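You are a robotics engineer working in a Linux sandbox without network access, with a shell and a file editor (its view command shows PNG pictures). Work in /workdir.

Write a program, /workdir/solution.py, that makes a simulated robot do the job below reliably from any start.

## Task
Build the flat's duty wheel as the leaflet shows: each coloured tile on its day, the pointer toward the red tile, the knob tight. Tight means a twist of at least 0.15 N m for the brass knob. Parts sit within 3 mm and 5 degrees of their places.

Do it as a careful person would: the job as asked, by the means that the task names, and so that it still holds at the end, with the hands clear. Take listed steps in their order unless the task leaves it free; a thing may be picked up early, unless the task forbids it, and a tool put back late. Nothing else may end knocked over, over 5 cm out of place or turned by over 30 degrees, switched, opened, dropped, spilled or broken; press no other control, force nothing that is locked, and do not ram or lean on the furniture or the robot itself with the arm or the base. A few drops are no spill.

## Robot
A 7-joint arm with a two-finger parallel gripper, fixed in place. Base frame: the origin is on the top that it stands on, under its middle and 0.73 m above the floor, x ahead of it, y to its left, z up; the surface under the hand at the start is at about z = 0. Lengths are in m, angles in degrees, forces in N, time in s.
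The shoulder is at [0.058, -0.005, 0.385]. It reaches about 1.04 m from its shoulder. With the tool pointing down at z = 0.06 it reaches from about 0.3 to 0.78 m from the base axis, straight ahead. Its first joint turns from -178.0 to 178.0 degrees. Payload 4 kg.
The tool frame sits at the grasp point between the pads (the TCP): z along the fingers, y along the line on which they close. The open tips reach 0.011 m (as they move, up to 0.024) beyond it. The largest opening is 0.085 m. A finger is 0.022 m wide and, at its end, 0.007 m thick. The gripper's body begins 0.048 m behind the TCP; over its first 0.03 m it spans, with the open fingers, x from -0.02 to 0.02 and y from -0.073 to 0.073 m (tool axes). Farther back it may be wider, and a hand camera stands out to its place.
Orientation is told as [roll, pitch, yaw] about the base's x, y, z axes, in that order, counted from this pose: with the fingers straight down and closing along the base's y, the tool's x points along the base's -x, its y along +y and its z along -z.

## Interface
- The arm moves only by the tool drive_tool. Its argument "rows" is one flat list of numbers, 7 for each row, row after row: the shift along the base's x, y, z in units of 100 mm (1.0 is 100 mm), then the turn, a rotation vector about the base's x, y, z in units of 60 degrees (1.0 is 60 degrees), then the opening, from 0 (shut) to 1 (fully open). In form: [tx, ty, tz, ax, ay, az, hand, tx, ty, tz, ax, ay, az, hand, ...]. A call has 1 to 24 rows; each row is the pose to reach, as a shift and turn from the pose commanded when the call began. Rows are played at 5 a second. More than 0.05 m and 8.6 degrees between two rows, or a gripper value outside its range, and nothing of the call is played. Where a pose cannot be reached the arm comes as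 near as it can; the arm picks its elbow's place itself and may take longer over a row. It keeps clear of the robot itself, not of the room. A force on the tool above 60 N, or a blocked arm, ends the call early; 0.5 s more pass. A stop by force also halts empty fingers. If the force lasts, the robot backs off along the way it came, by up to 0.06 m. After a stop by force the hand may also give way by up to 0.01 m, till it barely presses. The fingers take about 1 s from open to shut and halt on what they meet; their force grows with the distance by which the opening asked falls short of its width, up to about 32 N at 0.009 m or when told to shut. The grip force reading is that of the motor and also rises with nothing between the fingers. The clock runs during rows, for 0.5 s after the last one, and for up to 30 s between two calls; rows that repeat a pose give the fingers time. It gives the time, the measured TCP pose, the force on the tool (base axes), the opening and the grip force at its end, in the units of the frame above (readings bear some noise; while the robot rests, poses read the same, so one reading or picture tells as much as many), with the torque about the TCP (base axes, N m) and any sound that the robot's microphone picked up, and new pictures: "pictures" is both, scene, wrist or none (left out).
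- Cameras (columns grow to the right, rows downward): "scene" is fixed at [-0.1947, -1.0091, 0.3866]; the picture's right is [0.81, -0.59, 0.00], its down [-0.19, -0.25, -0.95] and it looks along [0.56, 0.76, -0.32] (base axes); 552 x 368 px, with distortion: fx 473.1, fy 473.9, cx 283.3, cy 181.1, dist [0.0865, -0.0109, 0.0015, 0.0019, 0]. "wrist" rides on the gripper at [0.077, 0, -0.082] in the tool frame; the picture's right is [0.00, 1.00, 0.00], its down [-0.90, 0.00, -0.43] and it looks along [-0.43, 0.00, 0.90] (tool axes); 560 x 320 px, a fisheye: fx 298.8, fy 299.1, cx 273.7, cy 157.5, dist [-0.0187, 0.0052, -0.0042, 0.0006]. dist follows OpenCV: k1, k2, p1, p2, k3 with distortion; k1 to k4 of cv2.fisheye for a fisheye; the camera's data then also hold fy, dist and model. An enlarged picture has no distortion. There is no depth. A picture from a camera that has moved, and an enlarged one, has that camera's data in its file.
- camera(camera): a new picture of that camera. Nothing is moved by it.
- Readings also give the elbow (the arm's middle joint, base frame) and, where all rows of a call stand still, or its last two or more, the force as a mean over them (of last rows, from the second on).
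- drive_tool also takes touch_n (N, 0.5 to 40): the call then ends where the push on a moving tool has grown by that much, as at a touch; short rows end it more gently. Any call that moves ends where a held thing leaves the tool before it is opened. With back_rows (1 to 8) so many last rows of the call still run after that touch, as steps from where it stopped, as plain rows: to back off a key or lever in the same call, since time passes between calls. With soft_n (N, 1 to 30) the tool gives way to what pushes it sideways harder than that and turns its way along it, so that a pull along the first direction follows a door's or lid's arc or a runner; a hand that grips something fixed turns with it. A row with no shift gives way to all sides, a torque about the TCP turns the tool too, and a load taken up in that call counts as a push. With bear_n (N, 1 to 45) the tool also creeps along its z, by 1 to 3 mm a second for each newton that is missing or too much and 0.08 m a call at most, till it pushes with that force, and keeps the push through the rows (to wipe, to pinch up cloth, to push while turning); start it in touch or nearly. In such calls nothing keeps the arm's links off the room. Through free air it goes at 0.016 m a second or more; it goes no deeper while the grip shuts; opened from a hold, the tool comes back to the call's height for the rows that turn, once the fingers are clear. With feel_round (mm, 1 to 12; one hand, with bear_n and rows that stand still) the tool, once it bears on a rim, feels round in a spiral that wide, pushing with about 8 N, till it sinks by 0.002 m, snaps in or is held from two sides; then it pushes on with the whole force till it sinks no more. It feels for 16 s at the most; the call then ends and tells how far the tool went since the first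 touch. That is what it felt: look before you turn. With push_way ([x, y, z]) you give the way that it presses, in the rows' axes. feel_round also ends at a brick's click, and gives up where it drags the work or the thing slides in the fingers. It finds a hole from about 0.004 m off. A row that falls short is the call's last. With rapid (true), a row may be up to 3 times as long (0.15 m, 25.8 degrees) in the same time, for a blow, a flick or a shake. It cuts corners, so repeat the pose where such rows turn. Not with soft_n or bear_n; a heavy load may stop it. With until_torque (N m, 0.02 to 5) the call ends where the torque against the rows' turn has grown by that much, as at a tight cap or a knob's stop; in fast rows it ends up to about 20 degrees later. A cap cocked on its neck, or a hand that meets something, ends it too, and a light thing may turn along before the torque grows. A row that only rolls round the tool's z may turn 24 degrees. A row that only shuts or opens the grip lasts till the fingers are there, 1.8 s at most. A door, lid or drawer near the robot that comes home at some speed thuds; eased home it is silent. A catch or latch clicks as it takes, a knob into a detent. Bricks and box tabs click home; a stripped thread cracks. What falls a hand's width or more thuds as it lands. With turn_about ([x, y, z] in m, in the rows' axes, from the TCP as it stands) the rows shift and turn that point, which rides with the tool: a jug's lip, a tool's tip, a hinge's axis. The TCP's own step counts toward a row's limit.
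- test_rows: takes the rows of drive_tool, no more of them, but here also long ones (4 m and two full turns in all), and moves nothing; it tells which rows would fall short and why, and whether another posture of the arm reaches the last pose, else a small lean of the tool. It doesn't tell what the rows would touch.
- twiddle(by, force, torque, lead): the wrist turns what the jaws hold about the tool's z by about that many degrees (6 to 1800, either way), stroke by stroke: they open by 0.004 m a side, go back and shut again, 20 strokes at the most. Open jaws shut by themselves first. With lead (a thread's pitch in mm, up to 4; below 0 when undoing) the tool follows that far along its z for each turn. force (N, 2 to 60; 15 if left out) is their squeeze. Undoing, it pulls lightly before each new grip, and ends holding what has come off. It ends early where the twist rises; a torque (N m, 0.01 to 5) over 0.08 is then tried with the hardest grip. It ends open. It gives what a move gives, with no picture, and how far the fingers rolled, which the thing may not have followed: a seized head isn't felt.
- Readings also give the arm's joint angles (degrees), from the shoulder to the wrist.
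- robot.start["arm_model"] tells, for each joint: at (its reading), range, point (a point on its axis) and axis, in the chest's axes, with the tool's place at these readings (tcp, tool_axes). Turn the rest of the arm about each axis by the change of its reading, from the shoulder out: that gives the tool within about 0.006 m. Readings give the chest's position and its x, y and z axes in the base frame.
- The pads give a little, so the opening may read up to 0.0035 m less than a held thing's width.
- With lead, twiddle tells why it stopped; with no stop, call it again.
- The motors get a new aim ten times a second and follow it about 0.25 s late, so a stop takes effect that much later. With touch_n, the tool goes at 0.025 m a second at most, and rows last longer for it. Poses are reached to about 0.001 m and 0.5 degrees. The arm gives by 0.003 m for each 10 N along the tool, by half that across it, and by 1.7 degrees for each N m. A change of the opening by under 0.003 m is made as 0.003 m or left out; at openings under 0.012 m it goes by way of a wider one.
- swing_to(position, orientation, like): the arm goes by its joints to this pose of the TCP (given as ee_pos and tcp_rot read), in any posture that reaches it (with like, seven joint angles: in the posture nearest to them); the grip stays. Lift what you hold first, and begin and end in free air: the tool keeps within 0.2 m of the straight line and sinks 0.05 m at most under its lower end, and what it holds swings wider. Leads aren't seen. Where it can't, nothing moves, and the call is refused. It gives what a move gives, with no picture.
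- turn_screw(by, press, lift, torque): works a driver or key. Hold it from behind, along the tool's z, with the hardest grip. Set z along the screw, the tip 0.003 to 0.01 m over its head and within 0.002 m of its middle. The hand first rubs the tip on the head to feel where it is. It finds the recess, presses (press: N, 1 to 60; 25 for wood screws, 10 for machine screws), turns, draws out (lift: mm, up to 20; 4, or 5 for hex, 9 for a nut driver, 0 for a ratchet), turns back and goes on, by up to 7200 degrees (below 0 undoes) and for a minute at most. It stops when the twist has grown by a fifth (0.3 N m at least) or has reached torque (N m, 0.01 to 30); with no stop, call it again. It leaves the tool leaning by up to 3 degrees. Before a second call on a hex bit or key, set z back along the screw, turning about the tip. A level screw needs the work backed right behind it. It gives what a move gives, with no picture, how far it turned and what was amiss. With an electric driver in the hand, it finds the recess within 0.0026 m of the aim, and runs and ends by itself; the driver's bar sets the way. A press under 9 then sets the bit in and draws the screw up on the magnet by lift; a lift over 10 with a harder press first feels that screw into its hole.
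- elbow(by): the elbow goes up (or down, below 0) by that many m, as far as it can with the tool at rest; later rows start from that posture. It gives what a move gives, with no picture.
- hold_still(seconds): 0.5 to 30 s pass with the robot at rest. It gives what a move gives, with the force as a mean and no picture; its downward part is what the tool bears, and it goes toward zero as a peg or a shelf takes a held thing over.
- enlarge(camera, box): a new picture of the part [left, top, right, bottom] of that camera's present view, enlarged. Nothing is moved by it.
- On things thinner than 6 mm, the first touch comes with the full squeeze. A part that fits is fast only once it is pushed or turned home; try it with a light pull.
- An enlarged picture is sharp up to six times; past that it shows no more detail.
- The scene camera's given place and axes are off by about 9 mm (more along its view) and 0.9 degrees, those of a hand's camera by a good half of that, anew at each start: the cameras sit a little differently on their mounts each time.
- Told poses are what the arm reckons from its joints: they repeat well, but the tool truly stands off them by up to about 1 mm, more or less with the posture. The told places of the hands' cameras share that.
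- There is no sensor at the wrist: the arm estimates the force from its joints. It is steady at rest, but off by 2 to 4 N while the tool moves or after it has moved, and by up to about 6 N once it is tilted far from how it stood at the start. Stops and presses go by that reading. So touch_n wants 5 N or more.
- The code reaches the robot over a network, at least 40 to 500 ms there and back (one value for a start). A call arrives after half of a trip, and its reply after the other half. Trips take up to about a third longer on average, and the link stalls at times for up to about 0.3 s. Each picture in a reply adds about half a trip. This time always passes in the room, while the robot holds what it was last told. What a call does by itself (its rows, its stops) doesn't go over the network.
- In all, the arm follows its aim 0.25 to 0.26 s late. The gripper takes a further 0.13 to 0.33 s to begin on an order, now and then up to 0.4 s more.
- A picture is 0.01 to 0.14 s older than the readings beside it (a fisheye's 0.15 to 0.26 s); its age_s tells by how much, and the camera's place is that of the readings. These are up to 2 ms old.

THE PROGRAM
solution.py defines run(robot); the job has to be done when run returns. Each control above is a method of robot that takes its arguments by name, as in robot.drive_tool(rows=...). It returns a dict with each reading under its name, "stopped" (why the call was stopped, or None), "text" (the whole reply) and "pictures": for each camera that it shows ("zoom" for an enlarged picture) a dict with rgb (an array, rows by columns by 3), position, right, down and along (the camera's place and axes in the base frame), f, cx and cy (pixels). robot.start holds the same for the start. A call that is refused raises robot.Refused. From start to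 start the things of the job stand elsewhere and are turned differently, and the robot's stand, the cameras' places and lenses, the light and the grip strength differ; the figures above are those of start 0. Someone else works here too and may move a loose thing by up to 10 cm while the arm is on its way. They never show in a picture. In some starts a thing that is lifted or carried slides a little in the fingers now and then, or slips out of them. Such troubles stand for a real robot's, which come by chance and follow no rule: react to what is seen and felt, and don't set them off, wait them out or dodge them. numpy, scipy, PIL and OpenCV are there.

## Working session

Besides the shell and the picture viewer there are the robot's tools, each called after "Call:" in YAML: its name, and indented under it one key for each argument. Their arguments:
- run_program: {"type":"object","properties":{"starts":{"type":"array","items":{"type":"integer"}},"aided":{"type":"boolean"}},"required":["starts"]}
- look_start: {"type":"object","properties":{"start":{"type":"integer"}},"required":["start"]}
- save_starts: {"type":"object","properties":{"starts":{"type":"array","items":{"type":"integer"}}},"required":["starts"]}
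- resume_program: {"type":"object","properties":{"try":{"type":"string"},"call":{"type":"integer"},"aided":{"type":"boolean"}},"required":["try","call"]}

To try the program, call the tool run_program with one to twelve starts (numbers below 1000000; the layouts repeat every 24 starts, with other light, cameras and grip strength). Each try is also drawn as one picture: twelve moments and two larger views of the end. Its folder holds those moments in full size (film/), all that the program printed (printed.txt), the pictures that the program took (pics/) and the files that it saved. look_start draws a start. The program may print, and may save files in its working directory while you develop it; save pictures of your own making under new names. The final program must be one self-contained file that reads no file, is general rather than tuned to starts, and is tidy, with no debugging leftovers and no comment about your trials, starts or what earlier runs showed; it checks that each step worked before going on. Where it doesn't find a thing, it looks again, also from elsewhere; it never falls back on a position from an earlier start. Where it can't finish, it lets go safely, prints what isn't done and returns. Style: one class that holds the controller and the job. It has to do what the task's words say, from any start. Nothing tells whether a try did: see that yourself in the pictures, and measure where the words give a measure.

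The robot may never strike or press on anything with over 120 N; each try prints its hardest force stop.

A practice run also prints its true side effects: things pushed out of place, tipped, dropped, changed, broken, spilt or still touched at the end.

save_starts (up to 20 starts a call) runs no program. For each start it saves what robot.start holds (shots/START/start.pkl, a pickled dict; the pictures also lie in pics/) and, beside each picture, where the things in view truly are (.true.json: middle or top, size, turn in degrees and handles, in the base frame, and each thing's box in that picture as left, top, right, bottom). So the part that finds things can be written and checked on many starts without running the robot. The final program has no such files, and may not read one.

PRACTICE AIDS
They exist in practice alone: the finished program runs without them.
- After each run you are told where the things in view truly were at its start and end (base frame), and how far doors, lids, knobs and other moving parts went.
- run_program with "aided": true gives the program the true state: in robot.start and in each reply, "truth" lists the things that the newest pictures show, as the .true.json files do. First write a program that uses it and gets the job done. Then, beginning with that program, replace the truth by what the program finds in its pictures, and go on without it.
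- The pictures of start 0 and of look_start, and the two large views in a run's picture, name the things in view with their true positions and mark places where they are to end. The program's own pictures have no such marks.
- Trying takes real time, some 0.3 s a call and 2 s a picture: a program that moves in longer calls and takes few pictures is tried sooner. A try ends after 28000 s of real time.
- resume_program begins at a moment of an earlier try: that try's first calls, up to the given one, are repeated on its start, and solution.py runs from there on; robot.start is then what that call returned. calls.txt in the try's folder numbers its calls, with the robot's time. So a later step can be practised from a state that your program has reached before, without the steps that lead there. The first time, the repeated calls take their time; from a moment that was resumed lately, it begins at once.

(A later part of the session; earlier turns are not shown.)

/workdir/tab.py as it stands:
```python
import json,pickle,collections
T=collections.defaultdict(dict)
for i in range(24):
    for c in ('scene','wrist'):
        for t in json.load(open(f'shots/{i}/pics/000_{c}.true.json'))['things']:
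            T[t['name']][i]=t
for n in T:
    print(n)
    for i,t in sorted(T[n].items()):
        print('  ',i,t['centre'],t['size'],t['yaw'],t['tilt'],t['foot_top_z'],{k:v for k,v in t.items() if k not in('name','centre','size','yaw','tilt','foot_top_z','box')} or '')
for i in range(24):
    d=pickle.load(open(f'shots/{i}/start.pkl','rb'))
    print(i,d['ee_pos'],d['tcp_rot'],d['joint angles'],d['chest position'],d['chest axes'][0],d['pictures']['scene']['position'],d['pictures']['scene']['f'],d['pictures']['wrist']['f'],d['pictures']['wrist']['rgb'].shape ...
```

```bash
cd /workdir && cat p2.py
```

```text
# ---------------------------------------------------------------- the arm

# The hand's frame sits at the TCP, with z up the hand and x toward the camera.
SHOULDER, WRIST, WIDEST = np.array([0.06, 0.0, 0.385]), np.array([0, 0, 0.3095]), 0.085
PEDESTAL = [block((-0.2, 0.125), (-0.125, 0.215), (0.075, 0.11)), prism(arc(0.12, 24), 0, 0.012),
            prism(arc(0.085, 16), 0, 0.075), prism(arc(0.055, 12, centre=SHOULDER[:2]), 0.11, 0.45)]
TABLE = block((-2, 2), (-2, 2), (-1, 0))
HAND_BODY = np.vstack([shell(solid, 0.012) for solid in (
    block((-0.02, 0.02), (-0.073, 0.073), (0.048, 0.08)), block((-0.07, 0.105), (-0.04, 0.04), (0.066, 0.12)),
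    block((0, 0.09), (-0.05, 0.05), (0.12, 0.2)), prism(arc(0.05, 12), 0.07, 0.36))])


def fingertip(opening):
    """How far the fingers reach beyond the TCP."""
    return np.sqrt(0.0571 ** 2 - (opening / 2 - 0.0049) ** 2) - 0.032


def fingers(opening):
    tip, inner = -fingertip(opening), opening / 2
    pieces = (0.011, 0.0075, 0, 0.038), (0.0135, 0.016, 0.012, 0.038), (0.0195, 0.028, 0.038, 0.07)
    return [block((-half, half), (side * inner, side * (inner + thick)), (tip + low, tip + high))
            for side in (1, -1) for half, thick, low, high in pieces]


def hand_points(opening):
    return np.vstack([HAND_BODY] + [shell(solid, 0.004 if solid.low < 0 else 0.01) for solid in fingers(opening)])


def azimuth(point):
    return bearing(point[:2] - SHOULDER[:2])


def twist(hand):
    """How far the camera is turned away from the arm's outward direction: about the last joint's angle."""
    return wrap(bearing(level(hand)[:, 0]) - azimuth(hand[:3, 3]))


def in_reach(hand):
    wrist = place(hand, WRIST) - SHOULDER
    return np.hypot(wrist[0], wrist[1]) > 0.25 and np.linalg.norm(wrist) < 0.71


def route(start, goal, last_joint, stride):
    """The poses of a way that sweeps round the shoulder and leaves the wrist unwound."""
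    def coordinates(hand):
        way = azimuth(hand[:3, 3])
        lean = rotation_vector(tipped(slant(hand), bearing(hand[:2, 2]) - way))
        return np.r_[np.linalg.norm(hand[:2, 3] - SHOULDER[:2]), hand[2, 3], way, lean[:2], twist(hand)]

    def pose(radius, z, way, roll, pitch, turn):
        return shift(*SHOULDER[:2]) @ spin(z=way) @ shift(radius, 0, z) @ spin(roll, pitch) @ spin(z=turn)

    first, last = coordinates(start), coordinates(goal)
    first[5] = last_joint + wrap(first[5] - last_joint)
    if abs(wrap(last[5] - first[5])) < 15:
        last[5] = first[5] + wrap(last[5] - first[5])
    probes = [pose(*values) for values in np.linspace(first, last, 11)]
    steps = np.array([apart(a, b) for a, b in zip(probes, probes[1:])]) / (stride, min(7.5, 400 * stride))
    return [pose(*values) for values in np.linspace(first, last, int(10 * steps.max()) + 2)[1:]]


def clear(points, hands, obstacles):
    """Whether points that ride with the hand keep their margin from all obstacles at these poses."""
    for hand in hands:
        cloud = place(hand, points)
        for pose, solid, margin in obstacles:
            low = cloud[cloud[:, 2] < solid_top(pose, solid) + margin]
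            if len(low) and gap(low, pose, solid) < margin:
                return False
    return True


def solid_top(pose, solid):
    return (solid.outline @ pose[2, :2]).max() + max(solid.low * pose[2, 2], solid.high * pose[2, 2]) + pose[2, 3]


# ---------------------------------------------------------------- the job

ORDER = (*COLOURS, "collar", "pointer", "knob")
HOVER, TRAVEL_HEIGHT, CARRY_HEIGHT = 0.075, 0.11, 0.077
THREAD_PITCH, THREAD_LENGTH, TIGHT = 0.00125, 0.007, 0.25

# How far a fit may go along and about a thing's own axes.
LYING = (0.005, 0.005, 0.005, 5, 5, 5)
HELD = (0.004, 0.001, 0.003, 2, 5, 1)
UNTILTED = (0.004, 0.004, 0.002, 0.1, 0.1, 3)
SEATED = (0.0005, 0.0005, 0.003, 0.3, 0.3, 3)
STANDING = (0.005, 0.005, 0.0005, 0.15, 0.15, 3)

# Where to look for parts, from the wheel's middle: toward Monday and to its left.
SPOTS = ((-0.03, 0), (0, 0.27), (0, -0.27), (-0.17, 0.02), (-0.12, -0.36), (-0.1, 0.25), (0.12, 0.42), (0.12, -0.4),
         (-0.25, -0.15), (0.2, 0.15), (0.2, -0.15))


class WheelBuilder:
    def __init__(self, robot):
        self.robot = robot
        self.note(robot.start)
        self.jaws = WIDEST
        self.lens = make_view(robot.start["pictures"]["wrist"], np.eye(4))
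        self.camera = inverse(self.hand) @ self.lens.told
        self.mount = np.eye(4)
        self.wheel = self.mat = self.leaflet = self.sticks = None
        self.loose = {}  # the poses of the parts that lie about
        self.seated = []  # the parts that are on the wheel
        self.held = self.grip = None  # the part in the hand, and its pose there

    # ------------------------------------------------------------ moving

    def note(self, reading, aim=None):
        """Takes in a reading. The arm lands a little off each time, so its aim is only drawn toward it."""
        self.reading = reading
        self.hand = shift(*reading["ee_pos"])
        self.hand[:3, :3] = Rotation.from_euler("xyz", reading["tcp_rot"], degrees=True).as_matrix() * [-1, -1, 1]
        self.aim = self.hand if aim is None else aim @ nudge(0.3 * numbers(inverse(aim) @ self.hand))

    def route_to(self, goal, stride, start=None):
        return route(self.aim if start is None else start, goal, self.reading["joint angles"][6], stride)

    def play(self, poses, **options):
        """Drives through poses; tells whether the hand got to the last one unhindered."""
        for first in range(0, len(poses), 22):
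            batch = poses[first:first + 22]
            rows = [[*(pose - self.aim)[:3, 3] / 0.1, *rotation_vector(pose @ inverse(self.aim)) / 60,
                     self.jaws / WIDEST] for pose in batch]
            self.note(self.robot.drive_tool(rows=np.ravel(rows).tolist(), **options), batch[-1])
            if self.reading["stopped"] or not close(self.hand, batch[-1], 0.008, 4):
                self.note(self.reading)
                return False
        return True

    def move(self, goal, stride=0.02, **options):
        return self.play(self.route_to(goal, stride) + [goal], **options)

    def travel(self, goal):
        """Goes to a pose over the top of the parts, and higher where the leaflet or the pedestal is in the way."""
        points, start, floor = hand_points(self.jaws), self.aim, TRAVEL_HEIGHT
        if self.held:
            points = np.vstack([points, place(self.grip, SHAPES[self.held].edges[:, :3])])
            floor = 0
        for extra in (0, 0.04, 0.1, 0.2):
            high = max(floor, min(start[2, 3], goal[2, 3])) + extra
            corners = [start] + [end @ shift(z=(high - end[2, 3]) / end[2, 2]) for end in (start, goal)
                                 if end[2, 3] < high - 0.005] + [goal]
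            poses = [pose for a, b in zip(corners, corners[1:])
                     for pose in self.route_to(b, 0.025 if self.held else 0.044, a)]
            if clear(points, poses, self.furniture(0.004)):
                return self.play(poses + [goal])
        return False

    def set_jaws(self, opening):
        self.jaws = min(opening, WIDEST)
        self.play([self.aim] * 2)

    def back_off(self, distance=HOVER):
        self.move(self.aim @ shift(z=distance))

    def holding(self):
        return abs(self.reading["opening"] - SHAPES[self.held].width) < 0.004

    # ------------------------------------------------------------ what is where

    def furniture(self, margin):
        things = [(np.eye(4), solid, margin) for solid in PEDESTAL]
        return things + ([] if self.leaflet is None else [(self.leaflet, LEAFLET, 2.5 * margin)])

    def parts(self, without=None):
        """The solids of the parts, wherever they are, with their poses."""
        poses = {**self.loose, **{name: self.wheel @ SEATS[name] for name in self.seated}}
        if self.held:
            poses[self.held] = self.hand @ self.grip
        return [(pose, solid) for name, pose in poses.items() if name != without for solid in SHAPES[name].solids]

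    def obstacles(self, without):
        things = self.parts(without) + [(self.wheel, solid) for solid in (DISC, HANGER, STUD)]
        things += [(self.wheel @ shift(*pin), PIN) for pins in PINS.values() for pin in pins]
        ground = [(np.eye(4), TABLE, 0.001), (self.mat, MAT, 0.001)]
        return [(pose, solid, 0.002) for pose, solid in things] + ground + self.furniture(0.006)

    # ------------------------------------------------------------ looking

    def look(self, target=None, radius=1.0):
        """A picture of the wrist camera: the whole one, or the part round a point enlarged."""
        if target is None:
            picture = self.robot.camera(camera="wrist")["pictures"]["wrist"]
        else:
            self.lens.pose = self.hand @ self.camera @ self.mount
            size = np.array(self.lens.rgb.shape[1::-1])
            half = int(np.clip(radius * self.lens.focal[0] / np.linalg.norm(target - self.lens.pose[:3, 3]),
                               size.min() / 7, size.min() / 2))
            middle = np.clip(project(self.lens, target), half, size - half).astype(int)
            picture = self.robot.enlarge(camera="wrist", box=[*(middle - half).tolist(), *(middle + half).tolist()])
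            picture = picture["pictures"]["zoom"]
        view = make_view(picture, self.mount)
        view.fixed = [(self.hand, solid) for solid in fingers(self.reading["opening"])]
        view.blockers = view.fixed = view.fixed + [thing[:2] for thing in self.furniture(0)]
        return view

    def look_from(self, target, distance, turn=0, off=8, roll=0):
        """Aims the camera at a point from so far, turned from outward, and as near as it can to off from plumb."""
        for angle in sorted(range(-25, 56, 3), key=lambda angle: abs(angle - off)):
            camera = (shift(*target) @ spin(z=azimuth(target) + turn) @ spin(y=angle) @ spin(x=roll)
                      @ shift(z=distance) @ spin(z=-90) @ spin(x=180))
            hand = camera @ inverse(self.camera)
            if in_reach(hand):
                self.jaws = WIDEST
                return self.travel(hand)
        return False

    def fit_wheel(self, view, yaws, reach, freedom=STANDING):
        view.blockers = view.fixed + self.parts()
        return locate(view, wheel_shape(self.seated), [self.wheel @ spin(z=yaw) for yaw in yaws], reach, freedom, 7)

    def fit_part(self, view, name, guesses, reach, freedom):
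        view.blockers = view.fixed + self.parts(without=name)
        return locate(view, SHAPES[name], guesses, reach, freedom)

    def find_wheel(self):
        """Looks for the wheel from high up, then for its Monday from near."""
        height = MAT_HEIGHT + WHEEL_HEIGHT
        first = azimuth((self.hand if self.wheel is None else self.wheel)[:3, 3])
        for turn in (0, 40, -40, 80, -80, 20, -20):
            spot = place(shift(*SHOULDER[:2]) @ spin(z=wrap(first + turn)), [0.42, 0, height])
            if not self.look_from(spot, 0.48):
                continue
            score, pose = scan(self.look(), wheel_shape(), spot, 0.6, 0.004, [0], 1)[0]
            if score > 0.35 and self.look_from(pose[:3, 3], 0.3, off=15):
                self.wheel = pose
                score, pose = self.fit_wheel(self.look(pose[:3, 3]), np.arange(0, 360, 1.5), 0.03,
                                             STANDING if self.mat is not None else (0.01, 0.01, 0.01, 1, 1, 3))
                if score > 0.55:
                    self.wheel = level(pose)
                    return
        raise RuntimeError("the wheel was not found")

    def calibrate(self):
        """Works out the camera's mounting and the wheel's pose from views all round; tells whether they agree."""
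        marks, sights = wheel_shape().edges[::4, :3], []
        for turn, off, roll in ((-110, 10, 0), (-110, 40, 0), (0, 25, 18), (0, 25, -18), (110, 25, 0)):
            if self.look_from(self.wheel[:3, 3], 0.27, turn, off, roll):
                view = self.look(self.wheel[:3, 3], 0.15)
                score, pose = self.fit_wheel(view, (0, -1.5, 1.5), 0.035, (0.01, 0.01, 0.01, 1, 1, 3))
                if score > 0.5:
                    sights.append((view, project(view, place(pose, marks))))
        if len(sights) < 5:
            return False
        start = shift(*self.wheel[:2, 3], MAT_HEIGHT + WHEEL_HEIGHT) @ spin(z=bearing(self.wheel[:, 0]))
        spread = np.array([0.008] * 3 + [0.7] * 3 + [0.05, 0.05, 0.0007, 0.1, 0.1, 5])

        def misses(values):
            for view, _ in sights:
                view.pose = view.told @ nudge(values[:6])
            return np.ravel([project(view, place(start @ nudge(values[6:]), marks)) - pixels for view, pixels in sights])

        fit = least_squares(lambda scaled: np.r_[misses(scaled * spread) * 2 / np.sqrt(len(marks)), scaled], np.zeros(12))
        values = fit.x * spread
        if np.sqrt(np.mean(misses(values) ** 2)) > 1.5:
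            return False
        self.mount, self.wheel = nudge(values[:6]), start @ nudge(values[6:])
        return True

    def find_surroundings(self):
        """The mat lies under the wheel, and the leaflet stands behind Monday."""
        self.mat = self.wheel
        guess = self.wheel @ shift(0.2, 0, -self.wheel[2, 3])
        for aside in (0, 0.12, -0.12):
            target = place(self.wheel, [0.12, aside, 0])
            if self.look_from(target, 0.48, wrap(bearing(self.wheel[:, 0]) - azimuth(target)), off=0):
                score, pose = find_leaflet(self.look(), guess)
                if score > 0.55:
                    self.leaflet = pose
                    return
        raise RuntimeError("the leaflet was not found")

    def survey(self, spot, distance=0.48, turn=0):
        """Looks round a spot from above and notes where the parts there lie."""
        if not self.look_from(spot, distance, turn):
            return
        view, found = self.look(spot), {}
        wanted = [name for name in ORDER if name not in self.seated]
        for thing, height, scale, least in ((TILE, MAT_HEIGHT, 0.0015, 0.62), (COLLAR, 0.005, 0.001, 0.5),
                                            (POINTER, 0.016, 0.0012, 0.6), (KNOB, MAT_HEIGHT, 0.001, 0.6)):
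            if not any(SHAPES[name] is thing for name in wanted):
                continue
            yaws = [0] if thing.round else range(0, 360, 6)
            for _, pose in scan(view, thing, np.r_[spot[:2], height], 0.62 * distance, scale, yaws, 10):
                score, pose = refine(view, thing, pose, LYING, 0.003)
                name = name_of(view, thing, pose)
                if name in wanted and score > max(least, found.get(name, [0])[0]) and self.in_sight(view, thing, pose):
                    found[name] = score, level(pose)
        self.loose.update({name: pose for name, (score, pose) in found.items() if score > 0.7 or name not in self.loose})

    def in_sight(self, view, thing, pose):
        points = place(pose, thing.face)
        shown = within(view, project(view, points))
        for where, solid in view.fixed + [(self.wheel, HANGER)]:
            shown &= ~hidden(points, view.pose[:3, 3], where, solid)
        return shown.mean() > 0.7

    def spots(self):
        return [place(self.mat, [*spot, -WHEEL_HEIGHT]) for spot in SPOTS]

    def follow_wheel(self, view, reach):
        """Notes where a picture shows the wheel now; tells whether it is near where it was."""
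        score, pose = self.fit_wheel(view, (0,) if reach < 0.005 else (0, -2, 2, -4, 4), reach)
        if score > 0.5:
            self.wheel = shift(*pose[:2, 3], self.wheel[2, 3]) @ spin(z=bearing(pose[:, 0]))
        return score > 0.5

    # ------------------------------------------------------------ taking parts

    def seat(self, name, grip):
        """A part's seat on the wheel; a round part is turned there to suit the arm."""
        seats = [SEATS[name] @ spin(z=yaw) for yaw in (range(0, 360, 10) if SHAPES[name].round else [0])]
        hands = [self.wheel @ seat @ inverse(grip) for seat in seats]
        return seats[np.argmin([abs(twist(hand)) + 1000 * (not in_reach(hand)) for hand in hands])]

    def plan_grasp(self, name):
        """The easiest grasp that touches nothing else: the hand's pose, the part's pose in it, the opening."""
        thing, pose, options = SHAPES[name], self.loose[name], []
        low, middle = thing.band
        yaws = np.arange(0, 360, 15) - bearing(pose[:, 0]) if thing.round else (0, 180)
        for yaw, pitch, roll in product(yaws, range(-40, 41, 4), (0,) if thing.round else (0, -5, 5, -10, 10)):
            corner = 0.011 * np.sin(np.radians(abs(pitch))) + thing.width / 2 * np.sin(np.radians(abs(roll)))
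            depth = (middle - low - corner) / np.cos(np.radians(pitch))
            for raised in (0, 0.2 * thing.height):
                onto = shift(z=middle + raised) @ spin(z=yaw) @ spin(y=pitch)
                grip = inverse(onto @ spin(x=roll) @ shift(z=fingertip(thing.width) - depth))
                hand = pose @ inverse(grip)
                grip = grip @ spin(z=yaw if thing.round else 0)
                if not (in_reach(hand) and in_reach(hand @ shift(z=HOVER))) or depth < raised:
                    continue
                twists = [twist(hand)]
                if not thing.round:
                    seated = self.wheel @ SEATS[name] @ inverse(grip)
                    twists += [twist(seated) if in_reach(seated) else 1000]
                cost = abs(pitch) / 8 + abs(roll) / 3 + 2 * (raised > 0) + slant(hand) / 30
                cost += sum(abs(angle) / 120 + max(0, abs(angle) - 150) / 15 for angle in twists)
                cost += apart(hand, self.hand)[1] / 60 * (apart(hand, self.hand)[0] < 1.3 * HOVER)
                options += [(cost + 1.5 * (room < 0.01), hand, grip, thing.width + room) for room in (0.016, 0.008)]
        obstacles = self.obstacles(name)
        points = {thing.width + room: hand_points(thing.width + room) for room in (0.016, 0.008)}
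        for _, hand, grip, opening in sorted(options, key=lambda option: option[0]):
            if clear(points[opening], [hand @ shift(z=back) for back in (0, 0.015, 0.04, HOVER)], obstacles):
                return hand, grip, opening
        return None

    def close_in(self, name):
        """Hovers over a part till the picture and the planned grasp agree; None if it isn't there."""
        thing, grasp = SHAPES[name], self.plan_grasp(name)
        for _ in range(4):
            pose, self.jaws = self.loose[name], WIDEST
            middle = place(pose, thing.middle)
            if not (self.travel(grasp[0] @ shift(z=HOVER)) if grasp else self.look_from(middle, 0.22, off=25)):
                return None
            view = self.look(middle, thing.radius + 0.022)
            guesses = [pose] + [turned(level(pose), tipped(angle, toward))
                                for angle, toward in [(0, 0), *product((12, 24), range(0, 360, 45))]]
            score, pose = self.fit_part(view, name, guesses, 0.015, LYING)
            if score < 0.55 or name_of(view, thing, pose) != name:
                return None
            self.loose[name] = refine(view, thing, level(pose), UNTILTED)[1] if slant(pose) < thing.doubt else pose
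            grasp = self.plan_grasp(name)
            if grasp is None:
                raise RuntimeError(f"there is no room for the fingers at the {name}")
            if close(self.aim, grasp[0] @ shift(z=HOVER), 0.01, 6):
                return grasp
        return None

    def approach(self, name):
        """Finds a part, wherever it is now, and hovers over it; gives the grasp."""
        places = [(spot, 0.48, turn) for turn in (0, 70) for spot in self.spots()]
        while True:
            if name in self.loose:
                grasp = self.close_in(name)
                if grasp is not None:
                    return grasp
                last = self.loose.pop(name)[:3, 3]
                if len(places) == 2 * len(SPOTS):
                    places = [(last, 0.36, 0)] + sorted(places, key=lambda at: at[2] + np.linalg.norm(at[0] - last))
            if not places:
                raise RuntimeError(f"the {name} was not found")
            self.survey(*places.pop(0))

    def take(self, name):
        """Grips a part and lifts it; tells whether the hand holds it."""
        hand, grip, opening = self.approach(name)
        self.jaws = opening
        if self.move(hand @ shift(z=0.03), 0.012) and self.move(hand, 0.005, touch_n=8):
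            self.set_jaws(SHAPES[name].width - 0.012)
            self.held, self.grip, self.origin = name, grip, self.loose.pop(name)
            if name == "pointer" and self.sticks is None:
                self.sticks = self.origin
            if self.holding():
                self.move(hand @ shift(z=(CARRY_HEIGHT - self.origin[2, 3]) / hand[2, 2]), 0.012)
            return self.keeps_hold()
        self.back_off()
        return False

    def keeps_hold(self):
        """Whether the part is still in the hand; if not, it is taken to lie below."""
        if self.holding():
            return True
        name = self.held
        self.let_go()
        self.loose[name] = shift(z=MAT_HEIGHT - self.loose[name][2, 3]) @ level(self.loose[name])
        return False

    def let_go(self):
        """Opens a little and backs away from the part."""
        pose = self.hand @ self.grip
        self.set_jaws(max(self.reading["opening"], SHAPES[self.held].width) + 0.008)
        self.loose[self.held], self.held = pose, None
        self.back_off()

    def check_grip(self, view):
        """Notes how a picture shows the part to sit in the fingers; tells whether it is seen there."""
        thing, known = SHAPES[self.held], self.hand @ self.grip
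        pivot = self.hand @ shift(z=-0.015)
        guesses = [pivot @ spin(y=pitch) @ inverse(pivot) @ known for pitch in (0, -8, 8, -18, 18)]
        score, pose = self.fit_part(view, self.held, guesses, 0.01, HELD)
        if score < 0.45:
            return False
        if slant(inverse(known) @ pose) < thing.doubt:
            pose = refine(view, thing, shift(*(pose - known)[:3, 3]) @ known, UNTILTED)[1]
        self.grip = inverse(self.hand) @ pose
        return True

    def set_aside(self):
        """Sets the held part down on a free piece of the mat."""
        taken = [pose[:3, 3] for pose in (*self.loose.values(), self.sticks) if pose is not None]
        spots = [place(self.mat, [x, y, -WHEEL_HEIGHT])
                 for x, y in product(np.arange(-0.1, 0.11, 0.02), np.arange(-0.36, 0.37, 0.02))]
        spots = [spot for spot in spots if 0.29 < np.linalg.norm((spot - SHOULDER)[:2]) < 0.6
                 and np.linalg.norm(spot - self.wheel[:3, 3]) > 0.19
                 and all(np.linalg.norm(spot - other) > 0.11 for other in taken)]
        spot = min(spots, key=lambda spot: np.linalg.norm(spot - self.hand[:3, 3]), default=self.origin[:3, 3])
        hands = [shift(*spot) @ spin(z=yaw) @ inverse(self.grip) for yaw in range(0, 360, 10)]
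        hand = min(hands, key=lambda hand: abs(twist(hand)) + 1000 * (not in_reach(hand)))
        if self.travel(shift(z=CARRY_HEIGHT - spot[2]) @ hand) and self.move(shift(z=0.015) @ hand, 0.012):
            self.move(shift(z=-0.012) @ hand, 0.002, touch_n=6)
        self.let_go()

    # ------------------------------------------------------------ fitting parts

    def over_seat(self, seat, height):
        """The hand's pose that holds its part so far over a seat; the knob is held plumb, to be turned."""
        goal = self.wheel @ shift(z=height) @ seat
        hand = goal @ inverse(self.grip)
        if self.held == "knob":
            hand = shift(*(goal - level(hand) @ self.grip)[:3, 3]) @ level(hand)
        return hand

    def height_over(self, seat):
        return (inverse(self.wheel @ seat) @ self.hand @ self.grip)[2, 3]

    def line_up(self, seat, entry):
        """Brings the held part just over its pins or the stud; tells whether picture and aim agree there."""
        height, reach = CARRY_HEIGHT - (self.wheel @ seat)[2, 3], 0.02
        self.travel(self.over_seat(seat, height))
        for _ in range(6):
            if not self.keeps_hold():
                return False
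            view = self.look(place(self.hand, [0, 0, -0.02]))
            if not (self.check_grip(view) and self.follow_wheel(view, reach)):
                return False
            if reach < 0.02 and close(self.aim, self.over_seat(seat, height), 0.0015, 1.5):
                return True
            if reach == 0.02 and not close(self.aim, self.over_seat(seat, height), 0.004, 4):
                self.move(self.over_seat(seat, height), 0.012)
                continue
            height, reach = entry + 0.004, 0.005
            self.move(self.over_seat(seat, height), 0.012)
        return False

    def wiggle(self, radius):
        """Bears lightly on what the part has caught on, and feels round for the way in."""
        centre = shift(z=-0.0015) @ self.aim
        spiral = arc(radius, 20, 0, 1000) * np.linspace(0.3, 1, 20)[:, None]
        self.play([shift(*step) @ centre for step in spiral] + [centre] * 2)

    def push_home(self):
        """Lowers the held part onto its seat; tells whether it went all the way."""
        seat = self.seat(self.held, self.grip)
        entry = (PIN_HEIGHT if self.held in COLOURS else STUD_HEIGHT) - seat[2, 3]
        home = THREAD_LENGTH if self.held == "knob" else 0.0
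        for _ in range(3):
            if not self.line_up(seat, entry):
                return False
            self.move(self.over_seat(seat, entry + 0.003))
            for radius in (0, 0.0013, 0.002, 0.0013):
                if radius:
                    self.wiggle(radius)
                self.move(self.over_seat(seat, home - 0.004), 0.002, touch_n=8)
                if not self.keeps_hold():
                    return False
                if self.height_over(seat) < home + 0.002:
                    return True
            self.move(self.over_seat(seat, entry + 0.004), 0.005)
        return False

    def seen_on_seat(self, view, name, lifts=(0.0,)):
        """How a picture shows a part to stand off its seat; None if it is not on it."""
        seat = self.wheel @ SEATS[name]
        score, pose = max((self.fit_part(view, name, [shift(z=lift) @ seat], 0.002, SEATED) for lift in lifts),
                          key=lambda fit: fit[0])
        off = inverse(seat) @ pose
        return off if score > 0.5 and np.linalg.norm(off[:2, 3]) < 0.0028 else None

    def sits_right(self, name):
        """Whether a new picture shows a part down on its seat and turned as it should be."""
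        view = self.look(place(self.wheel @ SEATS[name], SHAPES[name].middle))
        self.follow_wheel(view, 0.008)
        off = self.seen_on_seat(view, name)
        return off is not None and abs(off[2, 3]) < 0.0025 and (SHAPES[name].round or abs(bearing(off[:, 0])) < 3)

    def tighten(self):
        """Screws the knob down till the twist has risen; tells whether it did."""
        for _ in range(6):
            self.note(self.robot.twiddle(by=720, force=15, torque=TIGHT, lead=1000 * THREAD_PITCH))
            self.jaws = self.reading["opening"]
            if "torque" in (self.reading["stopped"] or ""):
                return True
        return False

    def fit(self, name):
        """Puts one part on the wheel."""
        for _ in range(8):
            if not self.take(name):
                continue
            if name == "knob" and slant(self.grip) > 3:
                self.set_aside()
                continue
            if not self.push_home():
                if self.held:
                    self.set_aside()
                    self.find_wheel()
                continue
            if name == "knob":
                self.tighten()
            self.let_go()
            if self.sits_right(name):
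                del self.loose[name]
                self.seated.append(name)
                return
        raise RuntimeError(f"the {name} would not go on")

    def build(self):
        self.move(shift(z=max(0.0, 0.36 - self.aim[2, 3])) @ self.aim, 0.04)
        for _ in range(3):
            self.find_wheel()
            if self.calibrate():
                break
        else:
            raise RuntimeError("the views of the wheel do not agree")
        self.find_surroundings()
        for spot in self.spots()[:5]:
            if len(self.loose) < len(ORDER):
                self.survey(spot)
        for name in ORDER:
            self.fit(name)

    def run(self):
        try:
            self.build()
        except (RuntimeError, self.robot.Refused) as trouble:
            if self.held:
                self.set_aside()
            print(f"Not finished: {trouble}. Still to do:", ", ".join(name for name in ORDER if name not in self.seated))
        self.move(shift(z=max(0.0, 0.22 - self.aim[2, 3])) @ self.aim, 0.04)


def run(robot):
    WheelBuilder(robot).run()
```

```bash
cd /workdir; echo ------; cat dbg.py; echo ------; cat build.sh; echo -----; cat summ.py; echo -----; cat show.py; echo -----; cat t1.py; ls runs
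```

```text
------


# ======== DEBUG TAIL ========
import pickle as _pk, time as _tm, os as _os
np.set_printoptions(precision=2, suppress=True, linewidth=200)
_LOG = []
_print = print
_OUT = []
def print(*a):
    _OUT.append(' '.join(str(x) for x in a)); open('log.txt', 'a').write(_OUT[-1] + '\n')
    if _OUT[-1].startswith(('END', 'Not fin')): _print(_OUT[-1])
def _f(P): return f"[{P[0,3]*1e3:.1f} {P[1,3]*1e3:.1f} {P[2,3]*1e3:.1f} y{bearing(P[:,0]):.1f} t{slant(P):.1f}]"
def _wrap(nm, post):
    fn = getattr(WheelBuilder, nm)
    def w(self, *a, **k):
        r = fn(self, *a, **k); post(self, r, *a, **k); return r
    setattr(WheelBuilder, nm, w)
def _play(s, r, poses, **o):
    R = s.reading; d, a = apart(s.hand, poses[-1])
    print(f"    t{R['clock']:.0f} play n{len(poses)} {o or ''} {_f(s.hand)} err {d*1e3:.1f} {a:.1f} F{R['contact_force']} o{R['opening']} j7 {R['joint angles'][6]}", '' if r else 'STOP ' + str(R['stopped']))
_wrap('play', _play)
def _look(s, v, *a, **k):
    v.n = len(_LOG); _LOG.append(dict(rgb=v.rgb.astype(np.uint8), view={k: x for k, x in vars(v).items() if k != 'rgb'}, fits=[], hand=s.hand, held=s.held, grip=s.grip, wheel=s.wheel, seated=list(s.seated)))
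_wrap('look', _look)
def _fw(s, r, v, *a, **k):
    _LOG[v.n]['fits'].append(('wheel', r[0], r[1], v.blockers)); print(f"  #{v.n} wheel {r[0]:.2f} {_f(r[1])}")
_wrap('fit_wheel', _fw)
def _fp(s, r, v, name, *a, **k):
    _LOG[v.n]['fits'].append((name, r[0], r[1], v.blockers))
    print(f"  #{v.n} {name} {r[0]:.2f} {_f(r[1])} hsv {face_colour(v, SHAPES[name], r[1])}", ('inhand ' + _f(inverse(s.hand) @ r[1]) + ' was ' + _f(s.grip)) if s.held == name else '', 'seat ' + _f(inverse(s.wheel @ SEATS[name]) @ r[1]) if apart(s.wheel, r[1])[0] < 0.11 else '')
_wrap('fit_part', _fp)
_wrap('survey', lambda s, r, *a, **k: print(f'  #{len(_LOG)-1} survey', {n: _f(p) for n, p in s.loose.items()}))
_wrap('calibrate', lambda s, r: print('calibrate', r, s.mount[:3, 3] * 1e3, rotation_vector(s.mount), _f(s.wheel)))
_wrap('plan_grasp', lambda s, r, n: print('  plan', n, r and (_f(r[0]), round(twist(r[0])), _f(r[1]), round(r[2], 3))))
for _n in ('take', 'push_home', 'sits_right', 'line_up', 'tighten', 'set_aside', 'find_wheel', 'fit'):
    _wrap(_n, lambda s, r, *a, _n=_n, **k: print(('!! ' if r is not None and not r else '') + _n, [x for x in a if isinstance(x, str)], r, f"t{s.reading['clock']:.0f}"))
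_wrap('height_over', lambda s, r, *a: print(f'  height_over {r*1e3:.1f}'))
def run(robot):
    tw = robot.twiddle
    b = WheelBuilder(robot)
    def twd(**k):
        r = tw(**k); print('  twiddle', k, r['stopped'], {q: r.get(q) for q in ('fingers rolled', 'strokes', 'ee_pos', 'tcp_rot', 'opening', 'clock', 'contact_force')}, [l for l in r['text'].split('\n') if 'sound' in l or 'heard' in l]); return r
    try: robot.twiddle = twd
    except Exception as e: print(e)
    try: b.run()
    finally: _pk.dump(_LOG, open('log.pkl', 'wb')); print('END t', b.reading['clock'], 'seated', len(b.seated))
_wrap('check_grip', lambda s, r, *a: print('  grip', r, _f(s.grip)))
_wrap('wiggle', lambda s, r, *a: print('!! wiggle', s.held, a))
------
#!/bin/bash
cd /workdir; if [ "$1" = final ]; then cat p1.py p2.py > solution.py; else cat p1.py p2.py dbg.py $1 > solution.py; fi; python3 -c "import solution"
-----
import sys,glob,re
for run in sys.argv[1:]:
  for d in sorted(glob.glob(f'runs/{run}_*'),key=lambda d:int(d.split('start')[1])):
    t=open(d+'/log.txt').read().split('\n')
    print('==',d,[l for l in t if l.startswith(('END','Not fin','Traceback'))], 'h:',' '.join(l.split()[-1] for l in t if 'height_over' in l))
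    ev=[f"{i+1}:"+l[3:40].replace("['","").replace("']","").replace(' False','') for i,l in enumerate(t) if l.startswith('!!')]
    ev+=[f"{i+1}:STOP "+l.split('STOP')[1][:60] for i,l in enumerate(t) if 'STOP' in l and 'as was asked' not in l]
    if ev: print('   ',' | '.join(ev)[:700])
    p=[l for l in t if re.match(r'  #\d+ pointer',l) and 'seat' in l]
    tw=[re.search(r"rolled': ([-\d.]+)",l).group(1) for l in t if l.startswith('  twiddle')]
    print('    ptr',p[-1].split('seat')[1] if p else '', 'tw',tw)
-----
import sys
exec(open('t1.py').read().split('DS=')[0].replace("'p1.py'","'p1.py'")); exec('def draw'+open('t1.py').read().split('def draw')[1])
def load(run): return pickle.load(open(glob.glob(f'runs/{run}*/log.pkl')[0],'rb'))
def getview(e):
    v=SimpleNamespace(**e['view']); v.rgb=e['rgb'].astype(np.float32); return v
def overlay(e,gamma=0.7):
    v=getview(e); im=(255*(e['rgb']/255.)**gamma).astype(np.uint8)
    for n,s,P,bl in e['fits']:
        v.blockers=bl; _,px,_=visible_edges(v,wheel_shape(e['seated']) if n=='wheel' else SHAPES[n],P)
        for u in px: cv2.circle(im,tuple(int(q) for q in np.round(u*16)),14,(0,255,255) if n=='wheel' else (0,255,0),-1,cv2.LINE_AA,4)
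    return im
if __name__=='__main__':
    L=load(sys.argv[1]); size=int(sys.argv[2]); ids=[int(a) for a in sys.argv[3:]]
    sheet([overlay(L[i]) for i in ids],min(len(ids),1200//size),size=size)
-----
import pickle,glob,time,sys,json
exec(open('p1.py').read())
def truth(st):
    T={}
    for c in('scene','wrist'):
        for t in json.load(open(f'shots/{st%24}/pics/000_{c}.true.json'))['things']: T[t['name'].split()[0] if 'tile' in t['name'] else t['name'].split()[-1]]=t
    m=T['knob']['yaw']+90; T['W']=shift(*T['knob']['centre'][:2],0.026)@spin(z=m)@shift(0.11,-0.31)
    return T
DS={int(f.split('start')[1].split('/')[0]):pickle.load(open(f,'rb')) for f in sorted(glob.glob('runs/009_*/log.pkl'))+['runs/008_start20/log.pkl']}
def draw(view,items):
    im=view.rgb.astype(np.uint8).copy()
    for th,T in items:
        _,px,_=visible_edges(view,th,T)
        for u in px: cv2.circle(im,tuple(int(v) for v in np.round(u*16)),14,(0,255,0),-1,cv2.LINE_AA,4)
    return im
def sheet(ims,cols,out='m1.png',size=400):
    ims=[cv2.resize(i,(size,int(size*i.shape[0]/i.shape[1])),interpolation=cv2.INTER_AREA) for i in ims]
    W=np.zeros((size*((len(ims)+cols-1)//cols),size*cols,3),np.uint8)
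    for k,i in enumerate(ims): W[k//cols*size:k//cols*size+i.shape[0],k%cols*size:k%cols*size+size]=i
    cv2.imwrite(out,W[...,::-1])
np.set_printoptions(precision=2,suppress=True,linewidth=200)
003_start0
004_start0
005_start0
006_start0
007_start0
008_start11
008_start20
008_start3
008_start4
008_start7
008_start9
009_start11
009_start3
009_start4
009_start7
009_start9
010_start0
011_start0
012_start20
012_start4
012_start9
013_start0
```

View /workdir/start0/pics/000_scene.png

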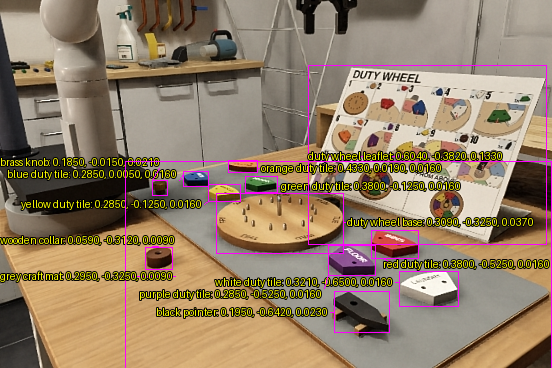

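```bash
cd /workdir && cat ex2.py; cat t7.py | head -40; ls runs/013_start0 runs/013_start0/pics; python3 tab.py | head -60
```

```text
def run(robot):
    b = WheelBuilder(robot); out = []; b.jaws = 0.068
    eye = np.array(robot.start['pictures']['scene']['position'])
    for yaw in (90, 0, -90):
        H = shift(0.25, -0.45, 0.12); H = H @ spin(z=bearing(H[:3, 3] - eye) + yaw - 180)
        b.move(shift(z=0.1) @ H, 0.04); b.move(H)
        v = make_view(robot.start['pictures']['scene'], np.eye(4)); u = project(v, place(H, [0, 0, 0.11])).astype(int)
        box = [u[0] - 100, max(0, u[1] - 100), u[0] + 100, max(0, u[1] - 100) + 200]
        out.append((robot.enlarge(camera='scene', box=[int(x) for x in box])['pictures']['zoom'], b.hand))
    _pk.dump(out, open('hand.pkl', 'wb'))
exec(open('t1.py').read())
M=pickle.load(open('mounts.pkl','rb'))
def fingertip(o): return np.sqrt(.0571**2-(o/2-.0049)**2)-.032
def fingers(o):
    tip,inner=-fingertip(o),o/2
    return [block((-half, half), (side * inner, side * (inner + thick)), (tip + low, tip + high))
            for side in (1, -1) for half, thick, low, high in ((0.011, 0.0075, 0, 0.038), (0.0135, 0.016, 0.012, 0.038), (0.0195, 0.03, 0.038, 0.07))]
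def wire(im,v,P,s,c=(0,255,0)):
    o=s.outline; n=len(o)
    segs=[(np.r_[o[i],z],np.r_[o[(i+1)%n],z]) for i in range(n) for z in(s.low,s.high)]+[(np.r_[q,s.low],np.r_[q,s.high]) for q in o]
    for a,b in segs:
        u=project(v,place(P,np.linspace(a,b,12))); cv2.polylines(im,[np.clip(u,-3000,3000).round().astype(np.int32)],False,c,1,cv2.LINE_AA)
def hand(p):
    H=shift(*p['ee_pos']); H[:3,:3]=Rotation.from_euler('xyz',p['tcp_rot'],degrees=True).as_matrix(); return H@spin(z=180)
ims=[]
c=pickle.load(open('cal0.pkl','rb')); print(c[1]*1e3)
L=pickle.load(open('runs/007_start0/log.pkl','rb'))
for p in L:
    if p['tag'] in('ptrover','knobheld2'):
        v=make_view(p,np.eye(4)); im=p['rgb'].copy()
        for s in fingers(p['opening']): wire(im,v,hand(p),s)
        ims.append(im)
def find_leaflet(view,near):
    paper=cv2.GaussianBlur(view.rgb.min(2),(0,0),1)
    def border(inset):
        across,up=np.linspace(-0.2,0.2,15),np.linspace(0.01,0.2,8)
        flat=np.vstack([np.c_[across,np.full(15,inset)]]+[np.c_[np.full(8,s*(0.21-inset)),up] for s in(1,-1)])
        return np.c_[flat[:,1]*0.446,flat[:,0],flat[:,1]*0.895]
    grid=np.stack(np.meshgrid(*[np.arange(-0.25,0.25,0.008)]*2,[0]),-1).reshape(-1,1,3); best=(0,None)
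    for yaw in range(-40,41,2):
        pose=near@spin(z=yaw)
        inner,outer=(sample(paper,project(view,place(pose,border(i))+grid)) for i in(0.008,-0.008))
        sc=np.tanh((inner-outer)/60).mean(1); k=sc.argmax()
        if sc[k]>best[0]: best=sc[k],shift(*grid[k,0])@pose
    return best
for st,L in DS.items():
    p=[p for p in L if p['tag']=='leaflet'][0]; v=make_view(p,M[st][0]); t0=time.time()
    s,P=find_leaflet(v,M[st][1]@shift(0.2,0,-0.026)); t=truth(st).get('leaflet',{})
    print(st,round(s,2),place(P,[0.0965,0,0])*1e3,bearing(P[:,0])-90,t.get('centre'),t.get('yaw'),round(time.time()-t0,2))
    if st in(9,20):
runs/013_start0:
calls.txt
film
film.png
hand.pkl
log.txt
pics
printed.txt
solution.py

runs/013_start0/pics:
000_scene.json
000_scene.png
000_wrist.json
000_wrist.png
004_zoom.json
004_zoom.png
008_zoom.json
008_zoom.png
012_zoom.json
012_zoom.png
red duty tile
   0 [0.38, -0.525, 0.016] [0.082, 0.052, 0.015] -82.0 0 [0.008, 0.023] 
   1 [0.43, -0.535, 0.016] [0.082, 0.052, 0.015] 144.0 0 [0.008, 0.023] 
   2 [0.398, -0.527, 0.016] [0.082, 0.052, 0.015] -15.0 0 [0.008, 0.023] 
   3 [0.412, -0.539, 0.016] [0.082, 0.052, 0.015] -102.0 0 [0.008, 0.023] 
   4 [0.38, -0.475, 0.016] [0.082, 0.052, 0.015] -82.0 0 [0.008, 0.023] 
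   5 [0.38, -0.525, 0.016] [0.082, 0.052, 0.015] -82.0 0 [0.008, 0.023] 
   6 [0.41, -0.491, 0.016] [0.082, 0.052, 0.015] -37.0 0 [0.008, 0.023] 
   7 [0.38, -0.525, 0.016] [0.082, 0.052, 0.015] -82.0 0 [0.008, 0.023] 
   8 [0.411, -0.515, 0.016] [0.082, 0.052, 0.015] 137.0 0 [0.008, 0.023] 
   9 [0.681, -0.077, 0.016] [0.082, 0.052, 0.015] -79.0 0 [0.008, 0.023] 
   10 [0.366, -0.535, 0.016] [0.082, 0.052, 0.015] 90.0 0 [0.008, 0.023] 
   11 [0.364, -0.526, 0.016] [0.082, 0.052, 0.015] 98.0 0 [0.008, 0.023] 
   12 [0.437, -0.476, 0.016] [0.082, 0.052, 0.015] 167.0 0 [0.008, 0.023] 
   13 [0.418, -0.523, 0.016] [0.082, 0.052, 0.015] 141.0 0 [0.008, 0.023] 
   14 [0.441, -0.53, 0.016] [0.082, 0.052, 0.015] -117.0 0 [0.008, 0.023] 
   15 [0.423, -0.474, 0.016] [0.082, 0.052, 0.015] -43.0 0 [0.008, 0.023] 
   16 [0.415, -0.483, 0.016] [0.082, 0.052, 0.015] 121.0 0 [0.008, 0.023] 
   17 [0.405, -0.524, 0.016] [0.082, 0.052, 0.015] 179.0 0 [0.008, 0.023] 
   18 [0.397, -0.529, 0.016] [0.082, 0.052, 0.015] 109.0 0 [0.008, 0.023] 
   19 [0.411, -0.527, 0.016] [0.082, 0.052, 0.015] -101.0 0 [0.008, 0.023] 
   20 [0.396, -0.466, 0.016] [0.082, 0.052, 0.015] 29.0 0 [0.008, 0.023] 
   21 [0.436, -0.455, 0.016] [0.082, 0.052, 0.015] -78.0 0 [0.008, 0.023] 
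   22 [0.422, -0.511, 0.016] [0.082, 0.052, 0.015] 145.0 0 [0.008, 0.023] 
   23 [0.413, -0.493, 0.016] [0.082, 0.052, 0.015] 129.0 0 [0.008, 0.023] 
blue duty tile
   0 [0.285, 0.005, 0.016] [0.082, 0.052, 0.015] -102.0 0 [0.008, 0.023] 
   1 [0.294, -0.027, 0.016] [0.082, 0.052, 0.015] 17.0 0 [0.008, 0.023] 
   2 [0.285, 0.005, 0.016] [0.082, 0.052, 0.015] -102.0 0 [0.008, 0.023] 
   3 [0.303, 0.053, 0.016] [0.082, 0.052, 0.015] -107.0 0 [0.008, 0.023] 
   4 [0.302, 0.155, 0.014] [0.082, 0.052, 0.015] 168.0 12 [-0.001, 0.028] 
   5 [0.295, 0.091, 0.016] [0.082, 0.052, 0.015] 119.0 0 [0.008, 0.023] 
   6 [0.316, 0.146, 0.016] [0.082, 0.052, 0.015] -172.0 0 [0.008, 0.023] 
   7 [0.306, 0.067, 0.016] [0.082, 0.052, 0.015] -14.0 0 [0.008, 0.023] 
   8 [0.288, -0.016, 0.016] [0.082, 0.052, 0.015] -40.0 0 [0.008, 0.023] 
   9 [0.243, 0.195, 0.016] [0.082, 0.052, 0.015] 148.0 0 [0.008, 0.023] 
   10 [0.307, 0.044, 0.016] [0.082, 0.052, 0.015] 161.0 0 [0.008, 0.023] 
   11 [0.289, 0.104, 0.014] [0.082, 0.052, 0.015] 114.0 12 [-0.004, 0.031] 
   12 [0.375, 0.107, 0.016] [0.082, 0.052, 0.015] -89.0 0 [0.008, 0.023] 
   13 [0.285, 0.005, 0.016] [0.082, 0.052, 0.015] -102.0 0 [0.008, 0.023] 
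   14 [0.285, 0.005, 0.016] [0.082, 0.052, 0.015] -102.0 0 [0.008, 0.023] 
   15 [0.314, 0.145, 0.016] [0.082, 0.052, 0.015] -105.0 0 [0.008, 0.023] 
   16 [0.285, 0.055, 0.016] [0.082, 0.052, 0.015] -102.0 0 [0.008, 0.023] 
   17 [0.374, -0.05, 0.016] [0.082, 0.052, 0.015] -175.0 0 [0.008, 0.023] 
   18 [0.304, -0.017, 0.016] [0.082, 0.052, 0.015] -68.0 0 [0.008, 0.023] 
   19 [0.285, 0.005, 0.016] [0.082, 0.052, 0.015] -102.0 0 [0.008, 0.023] 
   20 [0.29, 0.15, 0.014] [0.082, 0.052, 0.015] 8.0 16 [-0.001, 0.03] 
   21 [0.285, 0.144, 0.016] [0.082, 0.052, 0.015] -155.0 0 [0.008, 0.023] 
   22 [0.307, -0.024, 0.016] [0.082, 0.052, 0.015] 176.0 0 [0.008, 0.023] 
   23 [0.285, 0.022, 0.016] [0.082, 0.052, 0.015] -165.0 0 [0.008, 0.023] 
white duty tile
   0 [0.321, -0.65, 0.016] [0.082, 0.052, 0.015] -12.0 0 [0.008, 0.023] 
   1 [0.325, -0.658, 0.016] [0.082, 0.052, 0.015] 41.0 0 [0.008, 0.023] 
   2 [0.318, -0.637, 0.016] [0.082, 0.052, 0.015] -117.0 0 [0.008, 0.023] 
   3 [0.376, -0.746, 0.016] [0.082, 0.052, 0.015] -27.0 0 [0.008, 0.023] 
   4 [0.362, -0.664, 0.016] [0.082, 0.052, 0.015] -176.0 0 [0.008, 0.023] 
   5 [0.281, -0.654, 0.016] [0.082, 0.052, 0.015] 138.0 0 [0.008, 0.023] 
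   6 [0.344, -0.598, 0.016] [0.082, 0.052, 0.015] 72.0 0 [0.008, 0.023] 
   7 [0.446, -0.675, 0.016] [0.082, 0.052, 0.015] -99.0 0 [0.008, 0.023] 
   8 [0.418, -0.627, 0.016] [0.082, 0.052, 0.015] -83.0 0 [0.008, 0.023] Traceback (most recent call last):
  File "/workdir/tab.py", line 10, in <module>
    print('  ',i,t['centre'],t['size'],t['yaw'],t['tilt'],t['foot_top_z'],{k:v for k,v in t.items() if k not in('name','centre','size','yaw','tilt','foot_top_z','box')} or '')
    ~~~~~^^^^^^^^^^^^^^^^^^^^^^^^^^^^^^^^^^^^^^^^^^^^^^^^^^^^^^^^^^^^^^^^^^^^^^^^^^^^^^^^^^^^^^^^^^^^^^^^^^^^^^^^^^^^^^^^^^^^^^^^^^^^^^^^^^^^^^^^^^^^^^^^^^^^^^^^^^^^^^^^^^^^^^
BrokenPipeError: [Errno 32] Broken pipe
```

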